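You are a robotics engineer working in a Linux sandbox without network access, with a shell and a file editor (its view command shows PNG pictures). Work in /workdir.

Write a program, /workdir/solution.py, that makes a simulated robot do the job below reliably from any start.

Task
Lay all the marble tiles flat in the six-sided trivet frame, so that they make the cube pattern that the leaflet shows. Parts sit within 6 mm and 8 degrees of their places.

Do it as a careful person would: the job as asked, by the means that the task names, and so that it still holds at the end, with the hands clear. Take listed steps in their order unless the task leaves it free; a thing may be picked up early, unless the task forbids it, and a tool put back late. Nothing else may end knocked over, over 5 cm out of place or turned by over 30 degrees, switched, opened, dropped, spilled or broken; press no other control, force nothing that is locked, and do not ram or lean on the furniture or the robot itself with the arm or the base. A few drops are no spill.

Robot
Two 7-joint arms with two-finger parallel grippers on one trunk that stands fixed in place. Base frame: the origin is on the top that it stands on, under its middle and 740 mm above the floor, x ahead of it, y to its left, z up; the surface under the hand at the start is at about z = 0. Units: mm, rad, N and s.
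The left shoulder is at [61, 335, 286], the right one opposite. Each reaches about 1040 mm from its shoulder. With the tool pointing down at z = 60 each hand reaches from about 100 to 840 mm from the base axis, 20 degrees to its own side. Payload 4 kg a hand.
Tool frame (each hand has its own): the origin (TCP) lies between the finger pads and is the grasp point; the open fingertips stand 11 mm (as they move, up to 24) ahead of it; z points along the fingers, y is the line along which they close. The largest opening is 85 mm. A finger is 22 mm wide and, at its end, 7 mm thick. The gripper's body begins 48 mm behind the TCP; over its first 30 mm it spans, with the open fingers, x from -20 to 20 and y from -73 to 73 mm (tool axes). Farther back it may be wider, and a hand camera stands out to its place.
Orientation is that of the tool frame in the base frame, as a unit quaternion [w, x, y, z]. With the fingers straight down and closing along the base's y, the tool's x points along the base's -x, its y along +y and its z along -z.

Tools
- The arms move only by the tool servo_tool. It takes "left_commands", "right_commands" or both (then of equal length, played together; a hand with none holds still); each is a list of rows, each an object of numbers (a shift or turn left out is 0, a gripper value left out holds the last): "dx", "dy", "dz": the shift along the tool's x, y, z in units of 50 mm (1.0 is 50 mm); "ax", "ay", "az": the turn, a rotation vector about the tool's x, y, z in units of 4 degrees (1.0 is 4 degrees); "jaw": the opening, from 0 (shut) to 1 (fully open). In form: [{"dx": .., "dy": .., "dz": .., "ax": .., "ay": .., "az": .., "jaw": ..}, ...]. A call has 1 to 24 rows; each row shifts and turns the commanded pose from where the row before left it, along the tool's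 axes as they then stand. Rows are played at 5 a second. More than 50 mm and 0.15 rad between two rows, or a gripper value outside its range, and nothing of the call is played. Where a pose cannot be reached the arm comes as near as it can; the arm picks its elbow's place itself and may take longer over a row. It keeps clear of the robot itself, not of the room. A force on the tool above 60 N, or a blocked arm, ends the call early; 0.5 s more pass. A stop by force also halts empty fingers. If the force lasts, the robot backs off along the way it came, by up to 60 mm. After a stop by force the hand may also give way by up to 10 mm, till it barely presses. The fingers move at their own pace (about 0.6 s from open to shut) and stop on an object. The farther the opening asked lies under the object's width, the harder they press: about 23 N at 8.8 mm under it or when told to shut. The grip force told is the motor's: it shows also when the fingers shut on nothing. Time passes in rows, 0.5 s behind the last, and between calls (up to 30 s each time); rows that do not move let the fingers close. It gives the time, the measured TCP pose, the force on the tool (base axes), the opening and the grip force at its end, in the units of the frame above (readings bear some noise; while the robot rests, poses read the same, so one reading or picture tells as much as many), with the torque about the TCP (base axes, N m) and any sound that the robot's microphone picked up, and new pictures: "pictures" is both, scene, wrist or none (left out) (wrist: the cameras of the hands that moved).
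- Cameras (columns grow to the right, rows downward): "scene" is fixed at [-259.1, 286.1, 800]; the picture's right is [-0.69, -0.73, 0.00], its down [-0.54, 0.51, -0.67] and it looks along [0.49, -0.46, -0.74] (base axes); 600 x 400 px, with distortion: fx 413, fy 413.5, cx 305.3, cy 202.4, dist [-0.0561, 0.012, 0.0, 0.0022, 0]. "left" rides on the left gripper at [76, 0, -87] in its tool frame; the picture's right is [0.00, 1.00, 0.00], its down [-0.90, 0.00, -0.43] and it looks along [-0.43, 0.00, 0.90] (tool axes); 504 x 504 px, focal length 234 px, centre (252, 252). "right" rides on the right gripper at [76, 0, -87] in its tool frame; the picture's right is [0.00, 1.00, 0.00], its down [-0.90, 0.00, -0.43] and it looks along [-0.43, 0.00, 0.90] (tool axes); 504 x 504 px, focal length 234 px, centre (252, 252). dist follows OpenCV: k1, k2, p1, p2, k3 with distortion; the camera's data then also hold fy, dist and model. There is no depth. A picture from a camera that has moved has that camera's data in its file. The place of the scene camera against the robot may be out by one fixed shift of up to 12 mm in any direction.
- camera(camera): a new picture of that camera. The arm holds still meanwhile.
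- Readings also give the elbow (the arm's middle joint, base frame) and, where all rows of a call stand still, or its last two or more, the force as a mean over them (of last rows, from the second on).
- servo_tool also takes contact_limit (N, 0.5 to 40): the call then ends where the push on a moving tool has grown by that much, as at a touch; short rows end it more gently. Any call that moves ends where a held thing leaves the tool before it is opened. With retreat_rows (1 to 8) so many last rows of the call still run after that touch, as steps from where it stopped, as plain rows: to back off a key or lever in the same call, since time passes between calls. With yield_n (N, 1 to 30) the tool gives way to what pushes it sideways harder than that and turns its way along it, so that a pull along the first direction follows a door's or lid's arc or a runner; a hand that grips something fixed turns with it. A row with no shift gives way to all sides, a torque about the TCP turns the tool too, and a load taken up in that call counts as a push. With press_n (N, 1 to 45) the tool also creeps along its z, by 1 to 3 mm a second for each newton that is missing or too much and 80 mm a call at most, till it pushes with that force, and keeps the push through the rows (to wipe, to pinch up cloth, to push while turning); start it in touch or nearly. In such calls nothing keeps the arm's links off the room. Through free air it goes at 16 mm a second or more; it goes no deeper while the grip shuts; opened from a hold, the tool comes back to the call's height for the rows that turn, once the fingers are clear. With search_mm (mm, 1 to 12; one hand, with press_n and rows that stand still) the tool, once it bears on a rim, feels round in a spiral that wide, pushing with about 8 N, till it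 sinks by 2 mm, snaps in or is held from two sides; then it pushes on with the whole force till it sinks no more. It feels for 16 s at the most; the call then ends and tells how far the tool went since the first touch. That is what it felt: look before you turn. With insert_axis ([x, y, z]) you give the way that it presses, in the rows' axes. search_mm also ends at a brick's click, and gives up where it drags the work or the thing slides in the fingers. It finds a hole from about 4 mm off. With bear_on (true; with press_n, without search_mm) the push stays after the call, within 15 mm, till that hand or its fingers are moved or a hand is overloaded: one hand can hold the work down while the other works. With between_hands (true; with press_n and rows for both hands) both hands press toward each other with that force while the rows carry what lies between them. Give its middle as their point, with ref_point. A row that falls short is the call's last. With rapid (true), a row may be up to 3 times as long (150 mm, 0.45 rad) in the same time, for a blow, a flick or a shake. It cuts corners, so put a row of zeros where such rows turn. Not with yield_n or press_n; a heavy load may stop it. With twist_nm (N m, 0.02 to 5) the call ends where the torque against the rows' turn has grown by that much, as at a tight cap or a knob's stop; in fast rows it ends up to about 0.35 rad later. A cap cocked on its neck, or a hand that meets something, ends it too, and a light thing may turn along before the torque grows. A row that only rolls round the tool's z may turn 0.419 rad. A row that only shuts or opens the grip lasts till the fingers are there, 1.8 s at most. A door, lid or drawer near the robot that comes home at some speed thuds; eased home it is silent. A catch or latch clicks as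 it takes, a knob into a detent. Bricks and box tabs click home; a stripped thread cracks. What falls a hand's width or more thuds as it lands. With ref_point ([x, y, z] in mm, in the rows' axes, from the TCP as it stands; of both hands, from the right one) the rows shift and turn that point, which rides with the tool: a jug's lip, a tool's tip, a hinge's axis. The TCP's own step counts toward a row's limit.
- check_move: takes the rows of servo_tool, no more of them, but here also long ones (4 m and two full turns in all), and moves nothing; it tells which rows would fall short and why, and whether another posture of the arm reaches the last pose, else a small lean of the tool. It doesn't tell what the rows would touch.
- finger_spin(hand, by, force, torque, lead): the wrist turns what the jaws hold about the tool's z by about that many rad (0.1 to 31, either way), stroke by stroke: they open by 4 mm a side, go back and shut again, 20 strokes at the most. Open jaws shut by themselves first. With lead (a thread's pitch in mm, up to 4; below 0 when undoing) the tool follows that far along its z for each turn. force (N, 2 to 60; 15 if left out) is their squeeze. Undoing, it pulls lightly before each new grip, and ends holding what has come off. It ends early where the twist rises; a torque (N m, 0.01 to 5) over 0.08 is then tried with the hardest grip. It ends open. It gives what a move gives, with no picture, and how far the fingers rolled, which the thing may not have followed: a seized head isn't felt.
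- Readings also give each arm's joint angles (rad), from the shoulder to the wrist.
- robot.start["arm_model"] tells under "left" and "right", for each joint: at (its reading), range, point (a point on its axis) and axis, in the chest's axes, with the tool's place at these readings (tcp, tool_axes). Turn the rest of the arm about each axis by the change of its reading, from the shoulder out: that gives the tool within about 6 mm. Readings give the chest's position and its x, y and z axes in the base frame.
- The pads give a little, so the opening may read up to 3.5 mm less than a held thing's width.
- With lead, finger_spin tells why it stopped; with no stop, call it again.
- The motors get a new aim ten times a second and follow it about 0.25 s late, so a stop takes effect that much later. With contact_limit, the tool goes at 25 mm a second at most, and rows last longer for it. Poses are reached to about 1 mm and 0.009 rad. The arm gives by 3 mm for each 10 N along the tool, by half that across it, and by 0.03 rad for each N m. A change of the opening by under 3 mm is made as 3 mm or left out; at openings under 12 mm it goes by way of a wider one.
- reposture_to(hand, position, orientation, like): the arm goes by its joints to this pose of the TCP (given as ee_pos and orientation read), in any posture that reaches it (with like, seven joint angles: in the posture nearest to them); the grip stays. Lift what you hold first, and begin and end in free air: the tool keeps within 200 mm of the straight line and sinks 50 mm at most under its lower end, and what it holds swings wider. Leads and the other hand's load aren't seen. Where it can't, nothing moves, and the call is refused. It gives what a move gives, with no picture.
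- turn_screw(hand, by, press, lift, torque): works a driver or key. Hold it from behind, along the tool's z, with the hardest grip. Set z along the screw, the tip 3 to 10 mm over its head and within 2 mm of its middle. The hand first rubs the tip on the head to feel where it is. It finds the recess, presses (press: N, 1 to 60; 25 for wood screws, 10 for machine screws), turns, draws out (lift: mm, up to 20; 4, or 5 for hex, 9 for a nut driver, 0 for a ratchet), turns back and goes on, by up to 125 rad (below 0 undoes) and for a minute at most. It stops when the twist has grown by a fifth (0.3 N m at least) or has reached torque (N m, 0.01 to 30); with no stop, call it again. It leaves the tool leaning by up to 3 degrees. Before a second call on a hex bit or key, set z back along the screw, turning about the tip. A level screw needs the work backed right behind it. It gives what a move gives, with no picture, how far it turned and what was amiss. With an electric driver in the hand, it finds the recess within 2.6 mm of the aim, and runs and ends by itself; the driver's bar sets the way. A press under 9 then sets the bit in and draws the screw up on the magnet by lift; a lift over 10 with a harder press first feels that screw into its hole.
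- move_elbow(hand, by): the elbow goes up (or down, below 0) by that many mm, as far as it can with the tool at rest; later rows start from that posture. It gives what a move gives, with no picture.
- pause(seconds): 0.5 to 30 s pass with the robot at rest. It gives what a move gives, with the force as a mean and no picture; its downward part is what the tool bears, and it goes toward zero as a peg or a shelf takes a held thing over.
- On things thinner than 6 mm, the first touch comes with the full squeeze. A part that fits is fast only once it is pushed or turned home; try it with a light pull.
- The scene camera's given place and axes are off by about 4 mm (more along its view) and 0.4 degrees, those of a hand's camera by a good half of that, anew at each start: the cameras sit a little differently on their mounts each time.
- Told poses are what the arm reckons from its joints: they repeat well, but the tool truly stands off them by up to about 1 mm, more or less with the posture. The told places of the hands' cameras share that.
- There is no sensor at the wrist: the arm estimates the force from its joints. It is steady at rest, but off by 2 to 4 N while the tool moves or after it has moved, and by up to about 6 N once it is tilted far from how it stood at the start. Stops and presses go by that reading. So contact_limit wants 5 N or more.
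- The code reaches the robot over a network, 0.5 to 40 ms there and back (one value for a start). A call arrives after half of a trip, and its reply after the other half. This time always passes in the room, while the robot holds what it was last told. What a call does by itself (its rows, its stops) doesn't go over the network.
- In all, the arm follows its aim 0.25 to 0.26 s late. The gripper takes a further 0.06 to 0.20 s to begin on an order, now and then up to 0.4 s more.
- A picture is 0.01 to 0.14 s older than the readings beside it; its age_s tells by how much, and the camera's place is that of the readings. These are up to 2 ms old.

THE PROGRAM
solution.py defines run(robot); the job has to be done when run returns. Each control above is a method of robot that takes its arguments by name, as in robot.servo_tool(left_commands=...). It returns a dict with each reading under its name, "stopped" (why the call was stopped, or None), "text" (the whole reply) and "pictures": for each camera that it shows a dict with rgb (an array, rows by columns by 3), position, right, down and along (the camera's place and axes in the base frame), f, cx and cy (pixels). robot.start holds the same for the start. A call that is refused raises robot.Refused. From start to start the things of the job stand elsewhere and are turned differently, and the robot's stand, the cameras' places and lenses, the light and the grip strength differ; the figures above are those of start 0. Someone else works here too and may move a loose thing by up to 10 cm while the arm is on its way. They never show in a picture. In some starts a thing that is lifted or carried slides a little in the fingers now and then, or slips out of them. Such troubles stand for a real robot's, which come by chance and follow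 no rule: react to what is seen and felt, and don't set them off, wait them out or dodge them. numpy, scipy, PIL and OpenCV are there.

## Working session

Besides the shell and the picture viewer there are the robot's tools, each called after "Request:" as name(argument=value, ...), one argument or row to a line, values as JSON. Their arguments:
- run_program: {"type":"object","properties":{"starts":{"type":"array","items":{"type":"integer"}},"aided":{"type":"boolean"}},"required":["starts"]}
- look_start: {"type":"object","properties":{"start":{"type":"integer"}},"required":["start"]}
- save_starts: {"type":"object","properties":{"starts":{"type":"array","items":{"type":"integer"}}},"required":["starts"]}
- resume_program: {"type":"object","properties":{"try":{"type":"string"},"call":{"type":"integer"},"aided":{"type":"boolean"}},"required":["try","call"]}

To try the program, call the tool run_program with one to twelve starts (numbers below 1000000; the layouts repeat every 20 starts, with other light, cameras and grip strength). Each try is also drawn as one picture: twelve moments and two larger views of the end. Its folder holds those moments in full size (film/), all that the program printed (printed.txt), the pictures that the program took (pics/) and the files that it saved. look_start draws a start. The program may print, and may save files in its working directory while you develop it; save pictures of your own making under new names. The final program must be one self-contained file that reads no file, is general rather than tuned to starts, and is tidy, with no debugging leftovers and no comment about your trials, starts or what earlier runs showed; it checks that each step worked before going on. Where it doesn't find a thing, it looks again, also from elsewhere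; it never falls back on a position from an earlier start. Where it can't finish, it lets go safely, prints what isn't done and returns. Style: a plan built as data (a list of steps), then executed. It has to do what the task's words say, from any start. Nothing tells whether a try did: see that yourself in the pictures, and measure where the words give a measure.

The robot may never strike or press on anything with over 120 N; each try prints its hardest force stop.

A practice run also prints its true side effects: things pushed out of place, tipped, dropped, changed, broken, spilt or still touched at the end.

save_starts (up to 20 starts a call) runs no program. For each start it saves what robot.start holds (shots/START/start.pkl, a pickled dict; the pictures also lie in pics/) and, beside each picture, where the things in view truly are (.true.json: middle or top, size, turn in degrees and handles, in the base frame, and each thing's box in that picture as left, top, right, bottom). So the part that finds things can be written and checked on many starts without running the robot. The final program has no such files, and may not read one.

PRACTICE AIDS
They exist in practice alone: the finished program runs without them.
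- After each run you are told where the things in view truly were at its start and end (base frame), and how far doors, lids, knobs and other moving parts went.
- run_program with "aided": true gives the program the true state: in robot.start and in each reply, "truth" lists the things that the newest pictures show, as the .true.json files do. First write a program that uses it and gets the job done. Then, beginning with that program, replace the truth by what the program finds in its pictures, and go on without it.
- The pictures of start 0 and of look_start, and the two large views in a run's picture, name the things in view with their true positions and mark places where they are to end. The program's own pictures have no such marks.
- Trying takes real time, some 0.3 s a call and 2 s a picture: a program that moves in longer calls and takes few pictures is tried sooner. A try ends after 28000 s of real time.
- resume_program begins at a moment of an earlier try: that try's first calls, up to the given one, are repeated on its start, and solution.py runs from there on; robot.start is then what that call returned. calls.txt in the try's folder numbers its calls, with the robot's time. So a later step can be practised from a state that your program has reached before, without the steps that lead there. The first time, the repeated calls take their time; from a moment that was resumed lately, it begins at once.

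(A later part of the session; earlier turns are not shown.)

View /workdir/pics/scenes0.png

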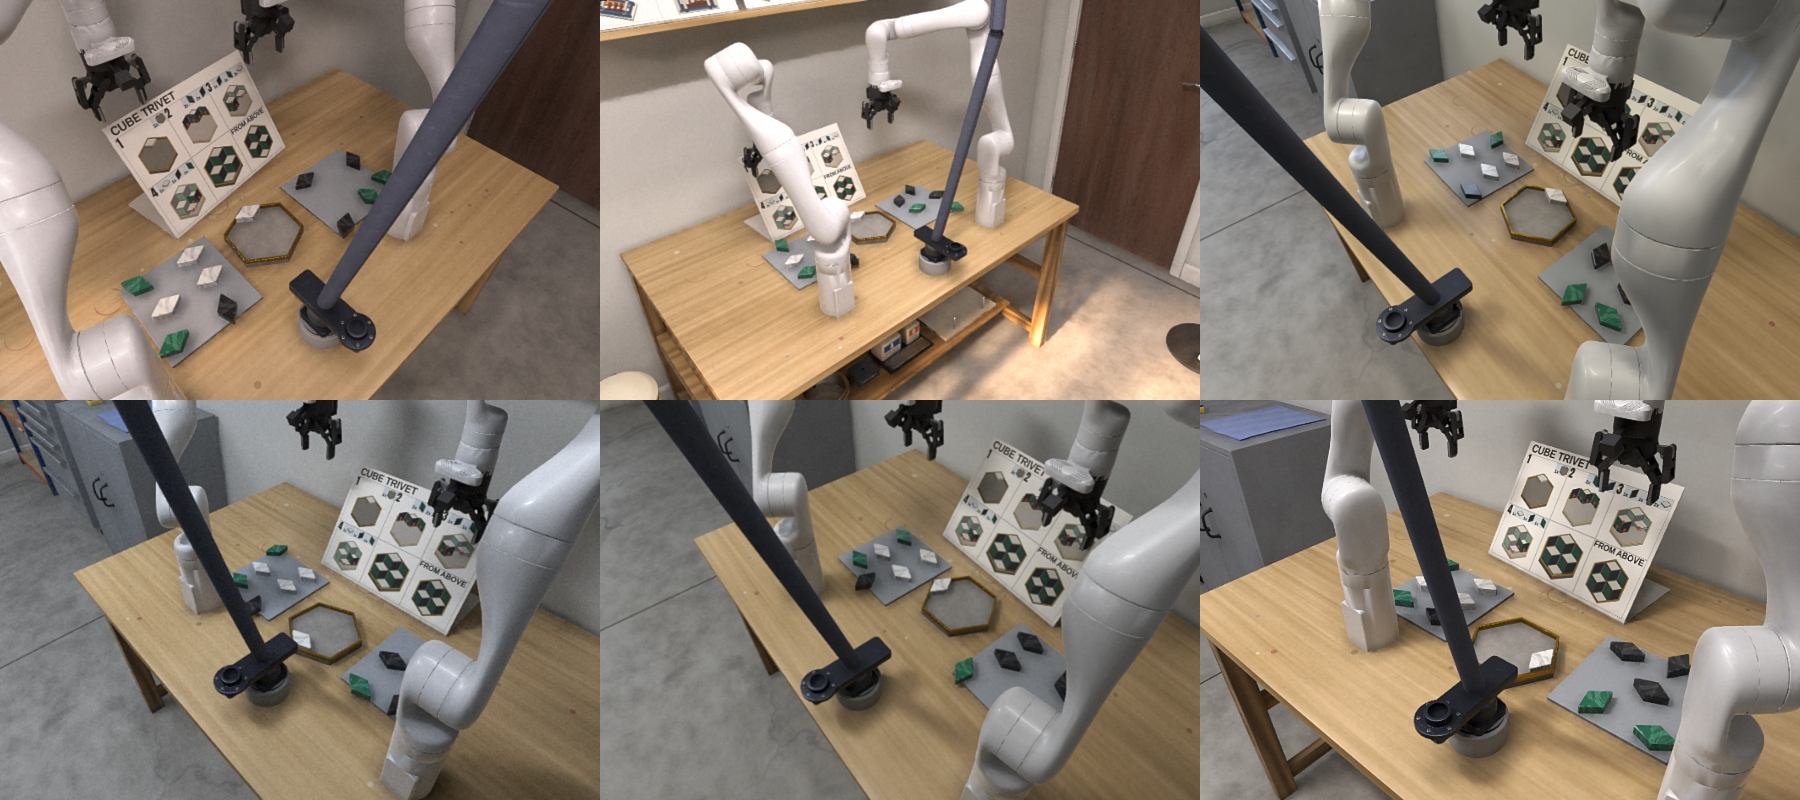

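View /workdir/pics/scenes6.png

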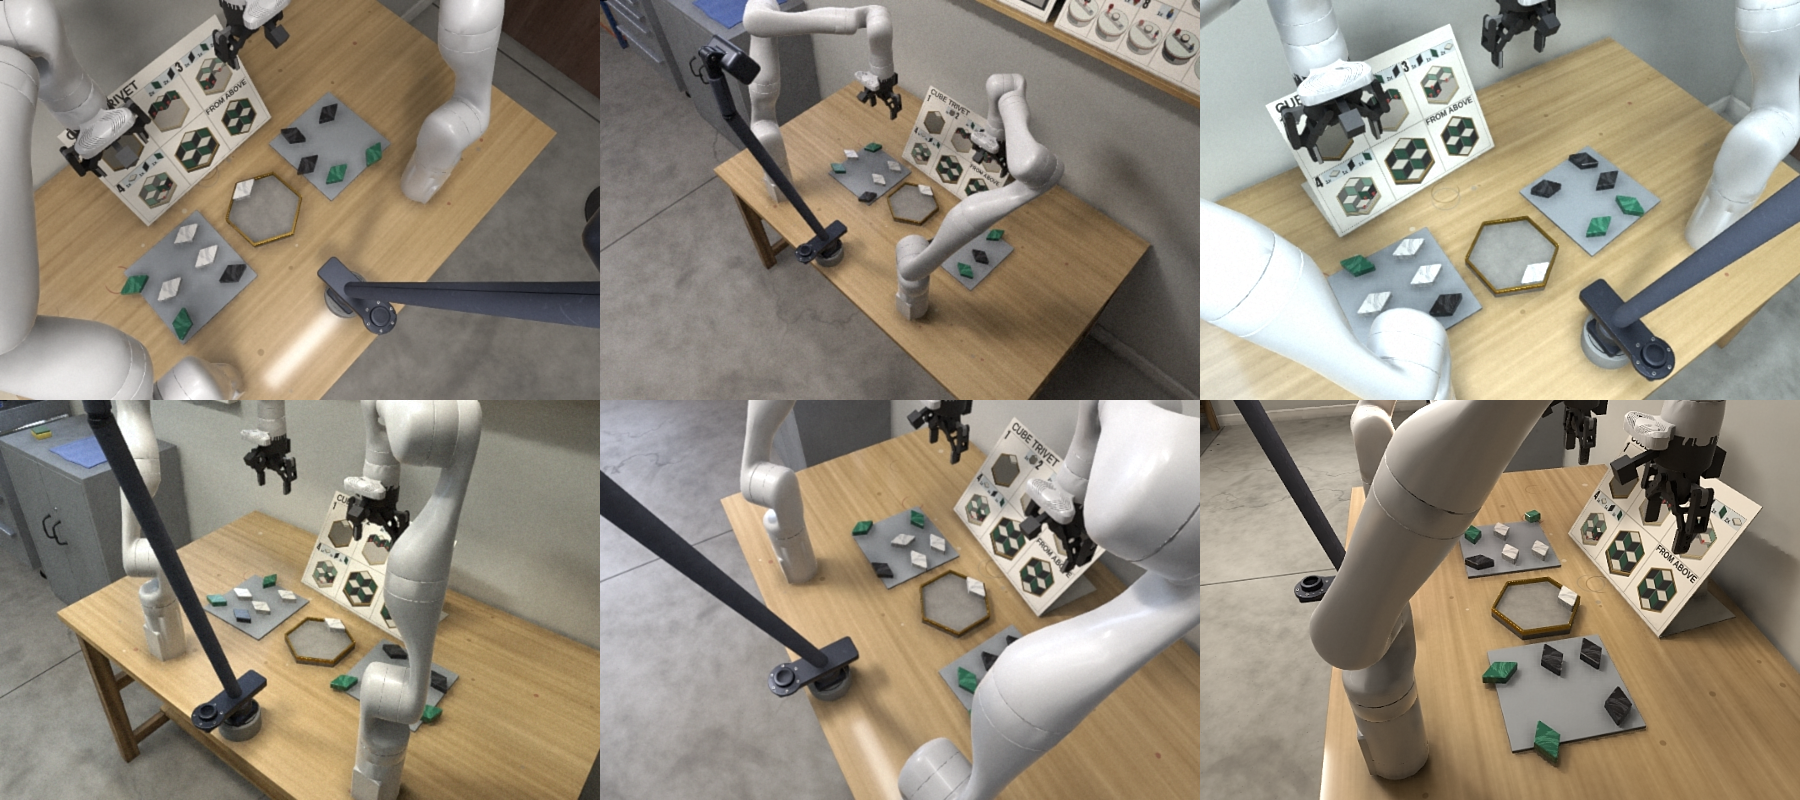

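View /workdir/pics/scenes12.png

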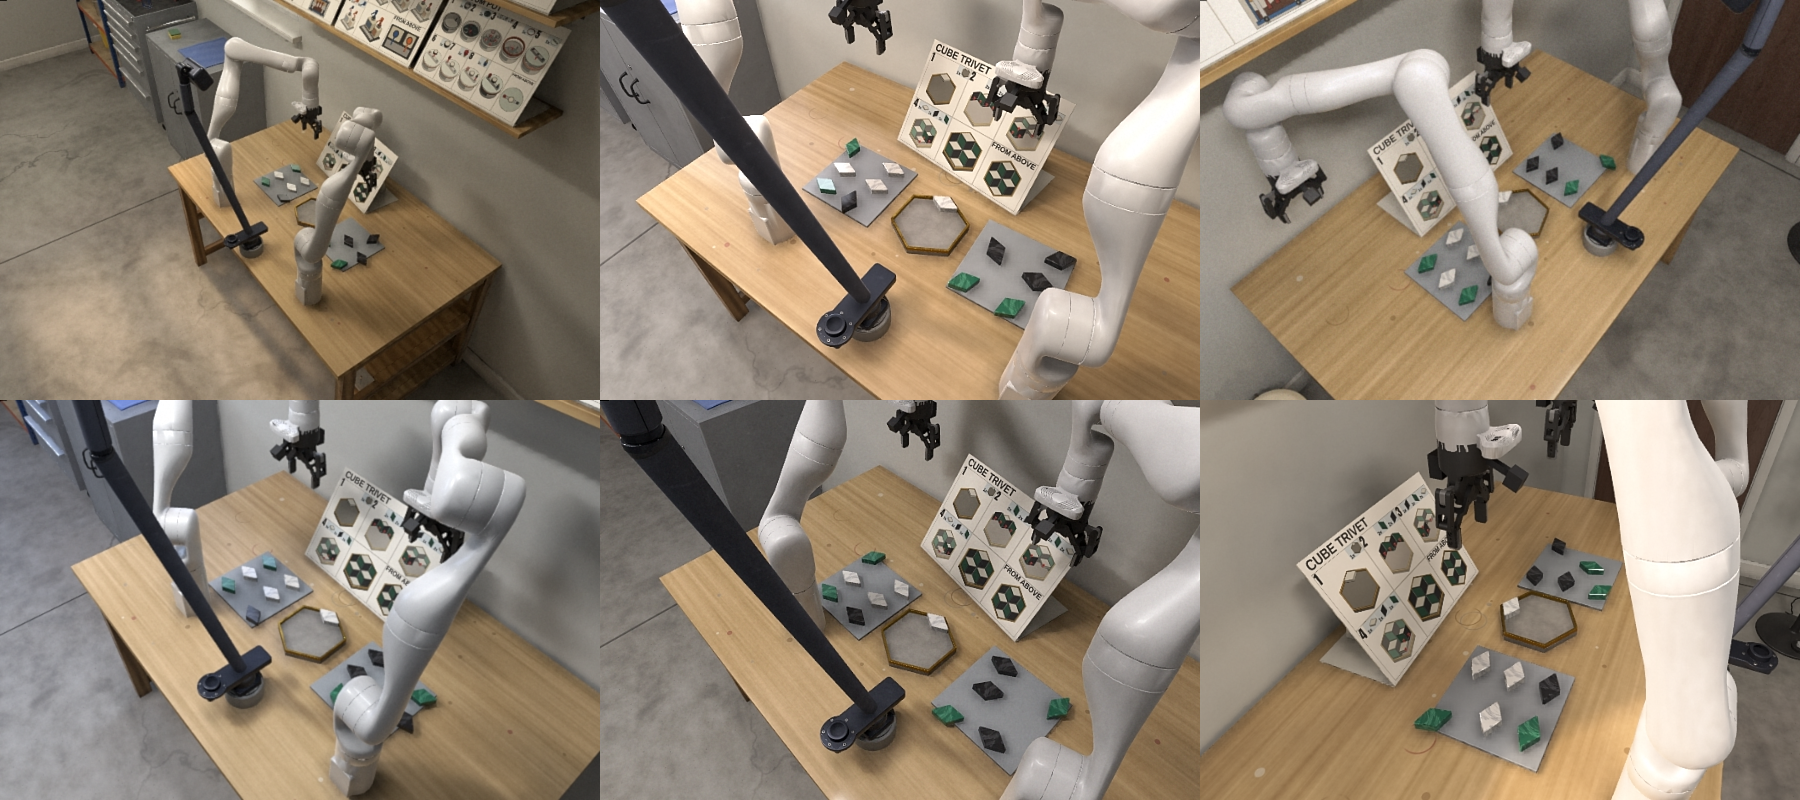

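```bash
cd /workdir; python3 -c "
import json,pickle
for i in range(20):
    T={}
    for c in ['scene','left','right']:
        for t in json.load(open(f'shots/{i}/pics/000_{c}.true.json'))['things']:
            T[(t['name'],tuple(t['centre']))]=t
    d=pickle.load(open(f'shots/{i}/start.pkl','rb'))
    print('---',i,d['left_ee_pos'],d['right_ee_pos'],d['chest position'],d['chest axes'][0], d['arm_model']['left']['point'][0], d['pictures']['left']['f'])
    for t in T.values():
        if 'marble' not in t['name']: print('  ',t['name'],t['centre'],t['size'],t['yaw'],t['foot_top_z'], {k:v for k,v in t.items() if k not in ['name','centre','size','yaw','foot_top_z','box','tilt']})
    print('  ',[(t['name'][0],int(t['centre'][0]),int(t['centre'][1]),int(t['yaw'])) for t in T.values() if 'marble' in t['name']], set((tuple(t['size']),tuple(t['foot_top_z'])) for t in T.values() if 'marble' in t['name']))
"
```

```text
--- 0 [538.7, 74.2, 296.4] [474.9, -263.7, 316.4] [0.0, -0.1, 285.8] [1.0, 0.0004, 0.0] [60.0, 330.0, -128.3] 234.5
   trivet frame [260.0, -60.0, 16.0] [167.0, 193.0, 32.0] -94.0 [0.0, 32.0] {}
   trivet leaflet [527.0, -88.0, 133.0] [420.0, 193.0, 265.0] -79.0 [0.0, 265.0] {}
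   second tile board [245.0, -305.0, 4.0] [225.0, 225.0, 8.0] -90.0 [0.0, 8.0] {}
   first tile board [244.0, 161.0, 4.0] [225.0, 225.0, 8.0] -90.0 [0.0, 8.0] {}
   [('w', 244, 216, -85), ('w', 244, 106, -86), ('w', 319, 106, -90), ('g', 165, 246, -84), ('g', 184, -416, -131), ('g', 164, -333, 10), ('g', 333, 237, 43), ('b', 286, -403, -16), ('b', 155, 124, -14), ('b', 141, -218, -56), ('b', 320, -250, -86)] {((70.0, 44.0, 18.0), (8.0, 26.0))}
--- 1 [468.6, 275.7, 253.5] [433.7, -152.7, 304.1] [-0.1, 0.1, 285.9] [1.0, 0.0, 0.0] [60.0, 330.0, -128.3] 234.5
   trivet frame [295.0, 25.0, 16.0] [167.0, 193.0, 32.0] -91.0 [0.0, 32.0] {}
   trivet leaflet [558.0, 108.0, 133.0] [420.0, 193.0, 265.0] -86.0 [0.0, 265.0] {}
   first tile board [295.0, 265.0, 4.0] [225.0, 225.0, 8.0] -90.0 [0.0, 8.0] {}
   second tile board [295.0, -205.0, 4.0] [225.0, 225.0, 8.0] -90.0 [0.0, 8.0] {}
   [('w', 295, 320, -86), ('w', 295, 210, -86), ('w', 356, 201, -89), ('g', 220, 320, -93), ('g', 268, -180, 76), ('g', 185, -292, -164), ('g', 393, 308, -173), ('b', 290, -303, 75), ('b', 186, 187, 13), ('b', 351, -166, -42), ('b', 385, -253, -11)] {((70.0, 44.0, 18.0), (8.0, 26.0))}
--- 2 [453.4, 299.8, 327.4] [375.5, -22.8, 286.1] [0.0, -0.2, 285.8] [1.0, 0.0004, 0.0] [60.0, 330.0, -128.3] 234.5
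   trivet frame [345.0, 81.0, 16.0] [167.0, 193.0, 32.0] -84.0 [0.0, 32.0] {}
   second tile board [339.0, -159.0, 4.0] [225.0, 225.0, 8.0] -90.0 [0.0, 8.0] {}
   trivet leaflet [617.0, 109.0, 133.0] [420.0, 193.0, 265.0] -87.0 [0.0, 265.0] {}
   first tile board [345.0, 327.0, 4.0] [225.0, 225.0, 8.0] -92.0 [0.0, 8.0] {}
   [('w', 347, 382, -87), ('w', 344, 272, -87), ('w', 419, 270, -92), ('g', 275, 418, -75), ('g', 249, -134, 177), ('g', 264, -214, -93), ('g', 445, 368, 26), ('b', 339, -214, -90), ('b', 262, 246, -76), ('b', 422, -194, -80), ('b', 366, -105, 22)] {((70.0, 44.0, 18.0), (8.0, 26.0))}
--- 3 [451.2, 304.3, 312.4] [441.9, -125.9, 265.9] [-0.1, -0.0, 285.7] [1.0, 0.0004, 0.0] [60.0, 330.0, -128.3] 234.5
   trivet frame [201.0, 24.0, 16.0] [167.0, 193.0, 32.0] 83.0 [0.0, 32.0] {}
   trivet leaflet [503.0, 26.0, 133.0] [420.0, 193.0, 265.0] -88.0 [0.0, 265.0] {}
   second tile board [245.0, -205.0, 4.0] [225.0, 225.0, 8.0] -90.0 [0.0, 8.0] {}
   first tile board [245.0, 265.0, 4.0] [225.0, 225.0, 8.0] -90.0 [0.0, 8.0] {}
   [('w', 245, 320, -85), ('w', 245, 210, -86), ('w', 320, 210, -90), ('g', 170, 320, -93), ('g', 137, -144, -102), ('g', 338, 359, -20), ('b', 266, -282, 77), ('b', 129, 211, -162), ('b', 245, -150, -83), ('b', 164, -232, 172)] {((70.0, 44.0, 18.0), (-2.0, 35.0)), ((70.0, 44.0, 18.0), (8.0, 26.0))}
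--- 4 [430.0, 332.0, 265.5] [448.6, -101.1, 268.6] [-0.1, -0.1, 285.7] [1.0, 0.0004, 0.0] [60.0, 330.0, -128.3] 234.5
   trivet frame [325.0, 37.0, 16.0] [167.0, 193.0, 32.0] 3.0 [0.0, 32.0] {}
   trivet leaflet [564.0, 57.0, 133.0] [420.0, 193.0, 265.0] -92.0 [0.0, 265.0] {}
   first tile board [295.0, 265.0, 4.0] [225.0, 225.0, 8.0] -90.0 [0.0, 8.0] {}
   second tile board [295.0, -205.0, 4.0] [225.0, 225.0, 8.0] -90.0 [0.0, 8.0] {}
   [('w', 285, 307, 92), ('w', 276, 208, 97), ('w', 370, 210, -90), ('g', 220, 320, -93), ('g', 200, -110, 17), ('g', 370, 320, -91), ('b', 343, -271, 37), ('b', 185, 243, -171), ('b', 295, -150, -83), ('b', 370, -150, -86)] {((70.0, 44.0, 18.0), (8.0, 26.0))}
--- 5 [407.4, 475.7, 271.1] [374.5, -24.8, 304.2] [-0.1, -0.1, 285.6] [1.0, 0.0004, 0.0] [60.0, 330.0, -128.3] 234.5
   trivet frame [189.0, 75.0, 16.0] [167.0, 193.0, 32.0] 178.0 [0.0, 32.0] {}
   trivet leaflet [533.0, 152.0, 133.0] [420.0, 193.0, 265.0] -97.0 [0.0, 265.0] {}
   first tile board [245.0, 315.0, 4.0] [225.0, 225.0, 8.0] -90.0 [0.0, 8.0] {}
   second tile board [245.0, -155.0, 4.0] [225.0, 225.0, 8.0] -90.0 [0.0, 8.0] {}
   [('w', 245, 370, -85), ('w', 245, 260, -86), ('w', 320, 260, -90), ('g', 170, 370, -93), ('g', 166, -120, -22), ('g', 158, -233, -83), ('g', 332, 398, 118), ('b', 249, -183, 83), ('b', 170, 260, -89), ('b', 343, -193, -7), ('b', 320, -100, -86)] {((70.0, 44.0, 18.0), (8.0, 26.0))}
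--- 6 [433.6, 152.5, 329.5] [431.8, -158.1, 333.1] [0.1, 0.1, 285.7] [1.0, 0.0004, 0.0] [60.0, 330.0, -128.3] 234.5
   trivet frame [283.0, -11.0, 16.0] [167.0, 193.0, 32.0] -87.0 [0.0, 32.0] {}
   trivet leaflet [552.0, 10.0, 133.0] [420.0, 193.0, 265.0] -89.0 [0.0, 265.0] {}
   first tile board [291.0, 220.0, 4.0] [225.0, 225.0, 8.0] -91.0 [0.0, 8.0] {}
   second tile board [295.0, -255.0, 4.0] [225.0, 225.0, 8.0] -90.0 [0.0, 8.0] {}
   [('w', 292, 275, -87), ('w', 290, 165, -87), ('w', 365, 163, -92), ('g', 214, 303, -45), ('g', 220, -200, -93), ('g', 191, -305, 107), ('g', 358, 327, 82), ('b', 374, -200, 22), ('b', 218, 148, -102), ('b', 289, -167, 88), ('b', 355, -311, -89)] {((70.0, 44.0, 18.0), (8.0, 26.0))}
--- 7 [364.5, 94.0, 347.6] [471.5, -270.7, 270.2] [0.0, 0.0, 285.7] [1.0, 0.0004, 0.0] [60.0, 330.0, -128.3] 234.5
   trivet frame [344.0, -58.0, 16.0] [167.0, 193.0, 32.0] -90.0 [0.0, 32.0] {}
   trivet leaflet [581.0, -74.0, 133.0] [420.0, 193.0, 265.0] -91.0 [0.0, 265.0] {}
   second tile board [336.0, -319.0, 4.0] [225.0, 225.0, 8.0] -91.0 [0.0, 8.0] {}
   first tile board [345.0, 165.0, 4.0] [225.0, 225.0, 8.0] -90.0 [0.0, 8.0] {}
   [('w', 349, 275, 101), ('w', 335, 106, 89), ('w', 420, 110, -90), ('g', 269, 258, 102), ('g', 437, -357, 158), ('g', 260, -372, -95), ('g', 436, 242, -37), ('b', 335, -374, -91), ('b', 250, 77, -26), ('b', 265, -232, 127), ('b', 425, -260, -87)] {((70.0, 44.0, 18.0), (8.0, 26.0))}
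--- 8 [381.0, 257.3, 332.7] [447.4, -104.4, 313.7] [0.2, -0.2, 285.8] [1.0, 0.0, 0.0] [60.0, 330.0, -128.3] 234.5
   trivet frame [245.0, 42.0, 16.0] [167.0, 193.0, 32.0] 96.0 [0.0, 32.0] {}
   first tile board [295.0, 265.0, 4.0] [225.0, 225.0, 8.0] -90.0 [0.0, 8.0] {}
   trivet leaflet [603.0, 119.0, 133.0] [420.0, 193.0, 265.0] -84.0 [0.0, 265.0] {}
   second tile board [280.0, -192.0, 4.0] [225.0, 225.0, 8.0] -83.0 [0.0, 8.0] {}
   [('w', 295, 320, -86), ('w', 295, 210, -86), ('w', 370, 210, -90), ('g', 220, 320, -93), ('g', 199, -146, -86), ('g', 204, -239, 16), ('g', 391, 314, 49), ('b', 287, -246, -83), ('b', 220, 210, -89), ('b', 344, -116, 69), ('b', 364, -240, 38)] {((70.0, 44.0, 18.0), (8.0, 26.0))}
--- 9 [455.9, 294.7, 339.3] [364.3, -92.6, 348.8] [-0.1, 0.1, 285.9] [1.0, 0.0004, 0.0] [60.0, 330.0, -128.3] 234.5
   trivet frame [330.0, 30.0, 16.0] [167.0, 193.0, 32.0] -90.0 [0.0, 32.0] {}
   first tile board [344.0, 279.0, 4.0] [225.0, 225.0, 8.0] -89.0 [0.0, 8.0] {}
   second tile board [344.0, -206.0, 4.0] [225.0, 225.0, 8.0] -89.0 [0.0, 8.0] {}
   trivet leaflet [594.0, 38.0, 133.0] [420.0, 193.0, 265.0] -96.0 [0.0, 265.0] {}
   [('w', 343, 334, -84), ('w', 330, 247, 92), ('w', 420, 226, -89), ('g', 272, 374, -75), ('g', 244, -114, -37), ('g', 288, -319, -43), ('g', 446, 320, 6), ('b', 394, -291, 60), ('b', 269, 263, -91), ('b', 322, -225, 91), ('b', 418, -151, -85)] {((70.0, 44.0, 18.0), (8.0, 26.0))}
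--- 10 [464.2, 283.0, 262.9] [449.8, -96.3, 287.4] [-0.1, -0.0, 285.8] [1.0, 0.0004, 0.0] [60.0, 330.0, -128.3] 234.5
   trivet frame [355.0, 30.0, 16.0] [167.0, 193.0, 32.0] -87.0 [0.0, 32.0] {}
   first tile board [345.0, 265.0, 4.0] [225.0, 225.0, 8.0] -90.0 [0.0, 8.0] {}
   trivet leaflet [626.0, 98.0, 133.0] [420.0, 193.0, 265.0] -94.0 [0.0, 265.0] {}
   second tile board [342.0, -210.0, 4.0] [225.0, 225.0, 8.0] -86.0 [0.0, 8.0] {}
   [('w', 343, 267, -13), ('w', 345, 185, -86), ('w', 420, 210, -90), ('g', 267, 368, -172), ('g', 263, -159, -90), ('g', 235, -251, 101), ('g', 420, 320, -91), ('b', 348, -237, 12), ('b', 245, 206, -64), ('b', 338, -155, -80), ('b', 413, -150, -82)] {((70.0, 44.0, 18.0), (8.0, 26.0))}
--- 11 [505.5, 199.2, 244.7] [489.7, -235.8, 293.8] [-0.0, -0.3, 285.6] [1.0, 0.0004, 0.0] [60.0, 330.0, -128.3] 234.5
   trivet frame [358.0, -40.0, 16.0] [167.0, 193.0, 32.0] -91.0 [0.0, 32.0] {}
   trivet leaflet [641.0, 46.0, 133.0] [420.0, 193.0, 265.0] -83.0 [0.0, 265.0] {}
   first tile board [345.0, 215.0, 4.0] [225.0, 225.0, 8.0] -90.0 [0.0, 8.0] {}
   second tile board [345.0, -255.0, 4.0] [225.0, 225.0, 8.0] -90.0 [0.0, 8.0] {}
   [('w', 345, 270, -85), ('w', 345, 160, -86), ('w', 420, 160, -90), ('g', 270, 270, -93), ('g', 245, -211, 17), ('g', 288, -367, -83), ('g', 445, 333, -114), ('b', 423, -325, -111), ('b', 266, 141, -18), ('b', 345, -200, -83), ('b', 420, -200, -86)] {((70.0, 44.0, 18.0), (8.0, 26.0)), ((70.0, 44.0, 18.0), (-2.0, 34.0))}
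--- 12 [481.0, 253.2, 253.3] [428.8, -168.3, 261.6] [0.0, -0.1, 285.7] [1.0, 0.0, 0.0] [60.0, 330.0, -128.3] 234.5
   trivet frame [334.0, 14.0, 16.0] [167.0, 193.0, 32.0] -87.0 [0.0, 32.0] {}
   second tile board [345.0, -205.0, 4.0] [225.0, 225.0, 8.0] -90.0 [0.0, 8.0] {}
   trivet leaflet [633.0, 89.0, 133.0] [420.0, 193.0, 265.0] -96.0 [0.0, 265.0] {}
   first tile board [345.0, 265.0, 4.0] [225.0, 225.0, 8.0] -90.0 [0.0, 8.0] {}
   [('w', 345, 320, -86), ('w', 345, 210, -86), ('w', 420, 210, -90), ('g', 270, 320, -93), ('g', 270, -150, -93), ('g', 237, -286, 153), ('g', 444, 320, 98), ('b', 439, -259, 179), ('b', 274, 172, -68), ('b', 348, -208, -99), ('b', 330, -314, -99)] {((70.0, 44.0, 18.0), (8.0, 26.0))}
--- 13 [430.9, 331.1, 324.5] [454.6, -67.5, 256.1] [-0.1, -0.2, 285.8] [1.0, 0.0, 0.0] [60.0, 330.0, -128.3] 234.5
   trivet frame [280.0, 30.0, 16.0] [167.0, 193.0, 32.0] -90.0 [0.0, 32.0] {}
   trivet leaflet [558.0, 67.0, 133.0] [420.0, 193.0, 265.0] -98.0 [0.0, 265.0] {}
   second tile board [278.0, -198.0, 4.0] [225.0, 225.0, 8.0] -87.0 [0.0, 8.0] {}
   first tile board [298.0, 266.0, 4.0] [225.0, 225.0, 8.0] -89.0 [0.0, 8.0] {}
   [('w', 297, 321, -85), ('w', 298, 211, -85), ('w', 373, 212, -90), ('g', 222, 321, -92), ('g', 186, -122, 134), ('g', 189, -232, -35), ('g', 378, 362, -154), ('b', 281, -253, -87), ('b', 216, 234, 12), ('b', 301, -140, -134), ('b', 363, -273, -56)] {((70.0, 44.0, 18.0), (8.0, 26.0))}
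--- 14 [491.0, 547.3, 316.1] [376.1, 1.1, 344.3] [0.0, 0.0, 285.8] [1.0, 0.0, 0.0] [60.0, 330.0, -128.3] 234.5
   trivet frame [236.0, 82.0, 16.0] [167.0, 193.0, 32.0] -101.0 [0.0, 32.0] {}
   trivet leaflet [499.0, 106.0, 133.0] [420.0, 193.0, 265.0] -90.0 [0.0, 265.0] {}
   second tile board [245.0, -155.0, 4.0] [225.0, 225.0, 8.0] -90.0 [0.0, 8.0] {}
   [('w', 245, 370, -86), ('w', 245, 260, -86), ('w', 320, 260, -90), ('g', 170, 370, -93), ('g', 170, -100, -93), ('g', 141, -259, -12), ('g', 320, 370, -91), ('b', 320, -232, -69), ('b', 147, 279, 79), ('b', 245, -100, -83), ('b', 320, -100, -86)] {((70.0, 44.0, 18.0), (8.0, 26.0))}
--- 15 [390.3, 243.6, 337.8] [437.9, -141.8, 328.1] [-0.0, 0.1, 285.9] [1.0, 0.0, 0.0] [60.0, 330.0, -128.3] 234.5
   trivet frame [244.0, 29.0, 16.0] [167.0, 193.0, 32.0] -87.0 [0.0, 32.0] {}
   trivet leaflet [532.0, 82.0, 133.0] [420.0, 193.0, 265.0] -91.0 [0.0, 265.0] {}
   first tile board [245.0, 265.0, 4.0] [225.0, 225.0, 8.0] -90.0 [0.0, 8.0] {}
   second tile board [247.0, -204.0, 4.0] [225.0, 225.0, 8.0] -90.0 [0.0, 8.0] {}
   [('w', 245, 320, -86), ('w', 245, 210, -86), ('w', 320, 210, -90), ('g', 170, 320, -93), ('g', 165, -167, -142), ('g', 319, -299, -57), ('g', 320, 320, -91), ('b', 239, -314, 78), ('b', 157, 178, -106), ('b', 246, -149, -83), ('b', 321, -149, -85)] {((70.0, 44.0, 18.0), (8.0, 26.0))}
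--- 16 [543.3, 430.6, 261.3] [454.8, -68.1, 279.8] [0.0, -0.0, 285.8] [1.0, 0.0004, 0.0] [60.0, 330.0, -128.3] 234.5
   trivet frame [227.0, 93.0, 16.0] [167.0, 193.0, 32.0] -90.0 [0.0, 32.0] {}
   trivet leaflet [536.0, 118.0, 133.0] [420.0, 193.0, 265.0] -101.0 [0.0, 265.0] {}
   second tile board [245.0, -155.0, 4.0] [225.0, 225.0, 8.0] -90.0 [0.0, 8.0] {}
   first tile board [235.0, 312.0, 4.0] [225.0, 225.0, 8.0] -90.0 [0.0, 8.0] {}
   [('w', 235, 367, -85), ('w', 236, 257, -86), ('w', 309, 242, -103), ('g', 160, 367, -93), ('g', 133, -93, 122), ('g', 320, -250, -5), ('g', 334, 388, -30), ('b', 159, -194, 89), ('b', 161, 257, -89), ('b', 242, -115, -63), ('b', 320, -100, -86)] {((70.0, 44.0, 18.0), (8.0, 26.0))}
--- 17 [434.5, 153.0, 331.9] [404.8, -218.9, 347.1] [-0.0, 0.0, 285.9] [1.0, 0.0004, 0.0] [60.0, 330.0, -128.3] 234.5
   trivet frame [364.0, -24.0, 16.0] [167.0, 193.0, 32.0] -90.0 [0.0, 32.0] {}
   first tile board [345.0, 215.0, 4.0] [225.0, 225.0, 8.0] -90.0 [0.0, 8.0] {}
   trivet leaflet [665.0, 67.0, 133.0] [420.0, 193.0, 265.0] -87.0 [0.0, 265.0] {}
   second tile board [345.0, -241.0, 4.0] [225.0, 225.0, 8.0] -91.0 [0.0, 8.0] {}
   [('w', 345, 270, -85), ('w', 345, 160, -86), ('w', 420, 160, -90), ('g', 270, 270, -93), ('g', 254, -177, 52), ('g', 301, -271, -9), ('g', 441, 315, 45), ('b', 416, -338, 127), ('b', 270, 160, -89), ('b', 346, -186, -84), ('b', 429, -177, -66)] {((70.0, 44.0, 18.0), (8.0, 26.0))}
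--- 18 [403.5, 364.8, 336.9] [372.1, -56.4, 314.1] [-0.0, 0.0, 285.8] [1.0, 0.0, 0.0] [60.0, 330.0, -128.3] 234.5
   trivet frame [353.0, 85.0, 16.0] [167.0, 193.0, 32.0] -88.0 [0.0, 32.0] {}
   second tile board [329.0, -181.0, 4.0] [225.0, 225.0, 8.0] -85.0 [0.0, 8.0] {}
   first tile board [339.0, 332.0, 4.0] [225.0, 225.0, 8.0] -92.0 [0.0, 8.0] {}
   trivet leaflet [606.0, 116.0, 133.0] [420.0, 193.0, 265.0] -90.0 [0.0, 265.0] {}
   [('w', 341, 387, -88), ('w', 337, 277, -88), ('w', 417, 285, -141), ('g', 266, 390, -95), ('g', 298, -146, -120), ('g', 236, -269, -13), ('g', 444, 407, 15), ('b', 334, -236, -85), ('b', 245, 243, 14), ('b', 426, -242, 76), ('b', 400, -120, -81)] {((70.0, 44.0, 18.0), (8.0, 26.0))}
--- 19 [496.4, 221.1, 245.7] [431.9, -157.1, 318.9] [-0.0, 0.0, 285.7] [1.0, 0.0, 0.0] [60.0, 330.0, -128.3] 234.5
   trivet frame [295.0, -6.0, 16.0] [167.0, 193.0, 32.0] -90.0 [0.0, 32.0] {}
   trivet leaflet [571.0, -40.0, 133.0] [420.0, 193.0, 265.0] -99.0 [0.0, 265.0] {}
   first tile board [295.0, 215.0, 4.0] [225.0, 225.0, 8.0] -90.0 [0.0, 8.0] {}
   second tile board [294.0, -271.0, 4.0] [225.0, 225.0, 8.0] -86.0 [0.0, 8.0] {}
   [('w', 295, 270, -86), ('w', 295, 160, -86), ('w', 370, 160, -90), ('g', 215, 288, -171), ('g', 223, -242, 108), ('g', 195, -357, 119), ('g', 393, 247, 175), ('b', 317, -359, -87), ('b', 220, 160, -89), ('b', 385, -317, -176), ('b', 361, -175, -11)] {((70.0, 44.0, 18.0), (8.0, 26.0))}
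```

```bash
cd /workdir; python3 - <<'E'
import json
for i in [3,11]:
    for t in json.load(open(f'shots/{i}/pics/000_scene.true.json'))['things']:
        if t['tilt']!=0: print(i,t)
E
cat > lib0.py <<'E'
import numpy as np, cv2, pickle
from scipy.spatial.transform import Rotation as Rot

def down(yaw=0.0, pitch=0.0):
    return Rot.from_euler('z', yaw, degrees=True).as_matrix() @ Rot.from_euler('y', pitch, degrees=True).as_matrix() @ np.diag([-1.0, 1.0, -1.0])

class Arms:
    def __init__(s, robot):
        s.robot = robot; s.last = robot.start; s.n = 0
    def pose(s, h):
        q = s.last[h + '_orientation']
        return np.array(s.last[h + '_ee_pos'], float), Rot.from_quat([q[1], q[2], q[3], q[0]]).as_matrix()
    def rows(s, p0, R0, p1, R1, step=40, turn=0.14):
        rv = Rot.from_matrix(R0.T @ R1).as_rotvec()
        n = max(1, int(np.ceil(max(np.linalg.norm(p1 - p0) / step, np.linalg.norm(rv) / turn))))
        out = []; R = R0
        for i in range(n):
            d = R.T @ (p1 - p0) / n / 50; a = np.degrees(rv / n) / 4
            out.append(dict(dx=d[0], dy=d[1], dz=d[2], ax=a[0], ay=a[1], az=a[2]))
            R = R @ Rot.from_rotvec(rv / n).as_matrix()
        return [{k: float(v) for k, v in r.items()} for r in out]
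    def go(s, h, p, R, jaw=None, step=40, **kw):
        p = np.array(p, float)
        rows = s.rows(*s.pose(h), p, R, step)
        if jaw is not None: rows[0]['jaw'] = jaw
        for i in range(0, len(rows), 24):
            s.last = s.robot.servo_tool(**{h + '_commands': rows[i:i + 24]}, **kw)
            if s.last['stopped']: print('STOP', s.last['stopped']); break
        q, Q = s.pose(h)
        print(h, 't', s.last['time_s'], 'to', p.round(1), 'err', (q - p).round(2), np.degrees(Rot.from_matrix(Q @ R.T).as_rotvec()).round(2), 'F', s.last[h + '_wrist_force'], 'w', s.last[h + '_gripper_width'], s.last[h + '_grip_force'], 'J', s.last[h + '_joint angles'])
        return s.last
    def snap(s, c, name):
        r = s.robot.camera(camera=c)
        pickle.dump(r, open(name + '.pkl', 'wb'))
        return r
E
cat lib0.py > solution.py; cat >> solution.py <<'E'
def run(robot):
    A = Arms(robot)
    print(robot.start['truth'])
    A.go('left', [400, 330, 320], down())
    A.go('right', [330, -200, 320], down())
    A.go('right', [330, -60, 200], down()); r=A.snap('right', 'a'); print(r['text']); print(r.keys())
    A.go('right', [320, -60, 90], down()); A.snap('right', 'b')
    A.go('right', [360, -60, 110], down(0, 25.5)); A.snap('right', 'c')
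    A.go('right', [360, -110, 280], down(11, -5)); A.snap('right', 'd')
    A.go('right', [430, -200, 230], down(11, -5)); A.snap('right', 'e')
    A.go('right', [420, -100, 230], down(11, -5)); A.snap('right', 'f')
    A.go('right', [400, 0, 230], down(11, -5)); A.snap('right', 'g')
    A.go('right', [470, -100, 300], down(11, -5)); A.snap('right', 'h')
    A.go('right', [490, -220, 300], down(11, -5)); A.snap('right', 'i')
    A.go('right', [330, -300, 200], down(0, 0)); A.snap('right', 'j')
    A.go('right', [250, -60, 70], down(0, -30)); A.snap('right', 'k')
    A.snap('scene', 'l')
E
```

```text
3 {'name': 'black marble tile', 'centre': [129.0, 211.0, 17.0], 'size': [70.0, 44.0, 18.0], 'yaw': -162.0, 'tilt': 14, 'foot_top_z': [-2.0, 35.0], 'box': [245, 195, 262, 216]}
11 {'name': 'green marble tile', 'centre': [445.0, 333.0, 16.0], 'size': [70.0, 44.0, 18.0], 'yaw': -114.0, 'tilt': 13, 'foot_top_z': [-2.0, 34.0], 'box': [325, 110, 341, 123]}
```

Request:
run_program(
  starts=[0],
  aided=true,
)

```text
start 0: the program ran to its end; ended at 25 s after 25 calls; force stops 0; side effects: none; picture: runs/003_start0/film.png
truly, at the start (base frame, mm): trivet frame middle [260.0, -60.0, 16.0], turned -94.0 degrees; white marble tile middle [244.0, 216.0, 17.0], turned -85.0 degrees; white marble tile middle [244.0, 106.0, 17.0], turned -86.0 degrees; white marble tile middle [319.0, 106.0, 17.0], turned -90.0 degrees; green marble tile middle [165.0, 246.0, 17.0], turned -84.0 degrees; green marble tile middle [184.0, -416.0, 17.0], turned -131.0 degrees; green marble tile middle [164.0, -333.0, 17.0], turned 10.0 degrees; green marble tile middle [333.0, 237.0, 17.0], turned 43.0 degrees; black marble tile middle [286.0, -403.0, 17.0], turned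 -16.0 degrees; black marble tile middle [155.0, 124.0, 17.0], turned -14.0 degrees; black marble tile middle [141.0, -218.0, 17.0], turned -56.0 degrees; black marble tile middle [320.0, -250.0, 17.0], turned -86.0 degrees; trivet leaflet middle [527.0, -88.0, 133.0], turned -79.0 degrees; second tile board middle [245.0, -305.0, 4.0], turned -90.0 degrees; first tile board middle [244.0, 161.0, 4.0], turned -90.0 degrees
truly, at the end (base frame, mm): trivet frame middle [260.0, -60.0, 16.0], turned -94.0 degrees; white marble tile middle [244.0, 216.0, 17.0], turned -85.0 degrees; white marble tile middle [244.0, 106.0, 17.0], turned -86.0 degrees; white marble tile middle [319.0, 106.0, 17.0], turned -90.0 degrees; green marble tile middle [165.0, 246.0, 17.0], turned -84.0 degrees; green marble tile middle [184.0, -416.0, 17.0], turned -131.0 degrees; green marble tile middle [164.0, -333.0, 17.0], turned 10.0 degrees; green marble tile middle [333.0, 237.0, 17.0], turned 43.0 degrees; black marble tile middle [286.0, -403.0, 17.0], turned -16.0 degrees; black marble tile middle [155.0, 124.0, 17.0], turned -14.0 degrees; black marble tile middle [141.0, -218.0, 17.0], turned -56.0 degrees; black marble tile middle [320.0, -250.0, 17.0], turned -86.0 degrees; first tile board middle [244.0, 161.0, 4.0], turned -90.0 degrees; second tile board middle [245.0, -305.0, 4.0], turned -90.0 degrees; trivet leaflet middle [527.0, -88.0, 133.0], turned -79.0 degrees
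8.0, 133.0], 'size': [420.0, 193.0, 265.0], 'yaw': -79.0, 'tilt': 0, 'foot_top_z': [0.0, 265.0]}, {'name': 'second tile board', 'centre': [245.0, -305.0, 4.0], 'size': [225.0, 225.0, 8.0], 'yaw': -90.0, 'tilt': 0, 'foot_top_z': [0.0, 8.0]}, {'name': 'first tile board', 'centre': [244.0, 161.0, 4.0], 'size': [225.0, 225.0, 8.0], 'yaw': -90.0, 'tilt': 0, 'foot_top_z': [0.0, 8.0]}]
left t 2.6 to [400. 330. 320.] err [ 0.  -0.4  0.3] [ 0.   -0.11 -0.23] F [-0.3, 0.5, -1.2] w 85.3 0.0 J [-0.583, 0.122, -0.651, 1.714, 0.075, 1.33, 3.063]
right t 4.1 to [ 330. -200.  320.] err [ 0.1 -0.2 -1. ] [-0.11 -0.11  0.11] F [0.8, -0.2, -0.4] w 85.3 0.1 J [-0.881, 0.333, -1.677, 1.806, 0.34, 1.382, 2.276]
right t 5.8 to [330. -60. 200.] err [-0.3  0.5  1. ] [-0.11  0.    0.11] F [-0.3, -0.8, 0.5] w 85.3 0.1 J [0.016, 0.546, -1.129, 1.85, 0.553, 1.108, 1.792]
taken
dict_keys(['stopped', 'text', 'taken', 'truth', 'pictures'])
right t 7.1 to [320. -60.  90.] err [-0.3  0.2 -0.1] [0.   0.   0.11] F [-0.2, 0.3, 0.9] w 85.3 0.0 J [0.176, 0.695, -0.92, 2.03, 0.778, 0.813, 1.581]
right t 8.5 to [360. -60. 110.] err [ 0.4 -0.5  0.4] [ 0.28  0.15 -0.3 ] F [-0.2, -1.1, 1.1] w 85.3 0.0 J [0.002, 1.0, -1.042, 1.567, 0.487, 1.299, 2.032]
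right t 10.1 to [ 360. -110.  280.] err [0.2 0.3 0. ] [ 0.09 -0.06  0.15] F [0.0, -1.7, -1.1] w 85.3 0.0 J [-0.332, 0.422, -1.37, 1.785, 0.506, 1.241, 2.166]
right t 12.2 to [ 430. -200.  230.] err [-1.  -0.1 -0.4] [-0.11 -0.08 -0.33] F [0.3, -0.3, 0.3] w 85.3 0.1 J [-0.546, 0.559, -1.33, 1.848, 0.651, 1.15, 2.33]
right t 14.2 to [ 420. -100.  230.] err [ 0.6 -0.4  0.1] [-0.14  0.03  0.03] F [0.5, -0.6, 0.1] w 85.3 0.0 J [-0.188, 0.595, -1.215, 1.731, 0.667, 1.194, 2.133]
right t 15.4 to [400.   0. 230.] err [ 0.1 -0.  -0.1] [-0.14  0.03  0.03] F [0.0, -1.4, -0.9] w 85.3 0.0 J [0.147, 0.661, -1.114, 1.574, 0.693, 1.26, 1.96]
right t 17.5 to [ 470. -100.  300.] err [-0.4  0.3  0.1] [0.09 0.05 0.04] F [-0.1, -0.3, -0.6] w 85.3 0.2 J [-0.169, 0.609, -1.223, 1.447, 0.637, 1.419, 2.281]
right t 18.9 to [ 490. -220.  300.] err [ 0.   0.3 -0.9] [ 0.33 -0.04  0.05] F [1.0, 0.1, -1.1] w 85.3 0.1 J [-0.538, 0.583, -1.311, 1.541, 0.613, 1.379, 2.529]
right t 20.9 to [ 330. -300.  200.] err [-0.2 -0.7  0.4] [ 0.   -0.23 -0.34] F [0.2, -1.2, 0.2] w 85.3 0.0 J [-1.073, 0.436, -1.527, 2.157, 0.518, 1.025, 2.402]
right t 24.7 to [250. -60.  70.] err [-0.7 -0.6  0.5] [-0.25  0.34  0.05] F [1.2, -0.4, -2.3] w 85.3 0.1 J [1.084, 0.592, -0.464, 2.407, 1.433, 0.777, 0.316]
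```

```bash
cd /workdir; ls -R runs/003_start0 | head -80; head -c 2500 runs/003_start0/printed.txt; cat runs/003_start0/calls.txt | cut -c1-200
```

```text
runs/003_start0:
a.pkl
b.pkl
c.pkl
calls.txt
d.pkl
e.pkl
f.pkl
film
film.png
g.pkl
h.pkl
i.pkl
j.pkl
k.pkl
l.pkl
pics
printed.txt
solution.py

runs/003_start0/film:
00_0s.png
01_6s.png
02_6s.png
03_12s.png
04_12s.png
05_18s.png
06_18s.png
07_25s.png
08_25s.png
09_25s.png
10_25s.png
11_25s.png

runs/003_start0/pics:
000_left.json
000_left.png
000_right.json
000_right.png
000_scene.json
000_scene.png
005_right.json
005_right.png
007_right.json
007_right.png
009_right.json
009_right.png
011_right.json
011_right.png
014_right.json
014_right.png
016_right.json
016_right.png
018_right.json
018_right.png
021_right.json
021_right.png
023_right.json
023_right.png
025_right.json
025_right.png
028_right.json
028_right.png
029_scene.json
029_scene.png
[{'name': 'trivet frame', 'centre': [260.0, -60.0, 16.0], 'size': [167.0, 193.0, 32.0], 'yaw': -94.0, 'tilt': 0, 'foot_top_z': [0.0, 32.0]}, {'name': 'white marble tile', 'centre': [244.0, 216.0, 17.0], 'size': [70.0, 44.0, 18.0], 'yaw': -85.0, 'tilt': 0, 'foot_top_z': [8.0, 26.0]}, {'name': 'white marble tile', 'centre': [244.0, 106.0, 17.0], 'size': [70.0, 44.0, 18.0], 'yaw': -86.0, 'tilt': 0, 'foot_top_z': [8.0, 26.0]}, {'name': 'white marble tile', 'centre': [319.0, 106.0, 17.0], 'size': [70.0, 44.0, 18.0], 'yaw': -90.0, 'tilt': 0, 'foot_top_z': [8.0, 26.0]}, {'name': 'green marble tile', 'centre': [165.0, 246.0, 17.0], 'size': [70.0, 44.0, 18.0], 'yaw': -84.0, 'tilt': 0, 'foot_top_z': [8.0, 26.0]}, {'name': 'green marble tile', 'centre': [184.0, -416.0, 17.0], 'size': [70.0, 44.0, 18.0], 'yaw': -131.0, 'tilt': 0, 'foot_top_z': [8.0, 26.0]}, {'name': 'green marble tile', 'centre':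 [164.0, -333.0, 17.0], 'size': [70.0, 44.0, 18.0], 'yaw': 10.0, 'tilt': 0, 'foot_top_z': [8.0, 26.0]}, {'name': 'green marble tile', 'centre': [333.0, 237.0, 17.0], 'size': [70.0, 44.0, 18.0], 'yaw': 43.0, 'tilt': 0, 'foot_top_z': [8.0, 26.0]}, {'name': 'black marble tile', 'centre': [286.0, -403.0, 17.0], 'size': [70.0, 44.0, 18.0], 'yaw': -16.0, 'tilt': 0, 'foot_top_z': [8.0, 26.0]}, {'name': 'black marble tile', 'centre': [155.0, 124.0, 17.0], 'size': [70.0, 44.0, 18.0], 'yaw': -14.0, 'tilt': 0, 'foot_top_z': [8.0, 26.0]}, {'name': 'black marble tile', 'centre': [141.0, -218.0, 17.0], 'size': [70.0, 44.0, 18.0], 'yaw': -56.0, 'tilt': 0, 'foot_top_z': [8.0, 26.0]}, {'name': 'black marble tile', 'centre': [320.0, -250.0, 17.0], 'size': [70.0, 44.0, 18.0], 'yaw': -86.0, 'tilt': 0, 'foot_top_z': [8.0, 26.0]}, {'name': 'trivet leaflet', 'centre': [527.0, -88.0, 133.0], 'size': [420.0, 193.0, 265.0], 'yaw': -79.0, 'tilt': 0, 'foot_top_z': [0.0, 265.0]}, {'name': 'second tile board', 'centre': [245.0, -305.0, 4.0], 'size': [225.0, 225.0, 8.0], 'yaw': -90.0, 'tilt': 0, 'foot_top_z': [0.0, 8.0]}, {'name': 'first tile board', 'centre': [244.0, 161.0, 4.0], 'size': [225.0, 225.0, 8.0], 'yaw': -90.0, 'tilt': 0, 'foot_top_z': [0.0, 8.0]}]
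left t 2.6 to [400. 330. 320.] err [ 0.  -0.4  0.3] [ 0.   -0.11 -0.23] F [-0.3, 0.5, -1.2] w 85.3 0.0 J [-0.583, 0.122, -0.651, 1.714, 0.075, 1.33, 3.063]
right t 4.1 to [ 330. -200.  320.] err [ 0.1 -0.2 -1. ] [-0.11 -0.11  0.11] F [0.8, -0.2, -0.4] w 85.3 0.1 J [-0.881, 0.333, -1.677, 1.806, 0.34, 1.382, 2.276]
right t 5.8 to [330. -60. 200.] err [1 2.6 s servo_tool
2 4.1 s servo_tool
3 5.8 s servo_tool
4 5.8 s camera
5 7.1 s servo_tool
6 7.2 s camera
7 8.5 s servo_tool
8 8.5 s camera
9 10.1 s servo_tool
10 10.1 s camera
11 12.2 s servo_tool
12 12.3 s camera
13 14.2 s servo_tool
14 14.2 s camera
15 15.4 s servo_tool
16 15.4 s camera
17 17.5 s servo_tool
18 17.5 s camera
19 18.9 s servo_tool
20 18.9 s camera
21 20.9 s servo_tool
22 20.9 s camera
23 24.7 s servo_tool
24 24.7 s camera
25 24.8 s camera
```

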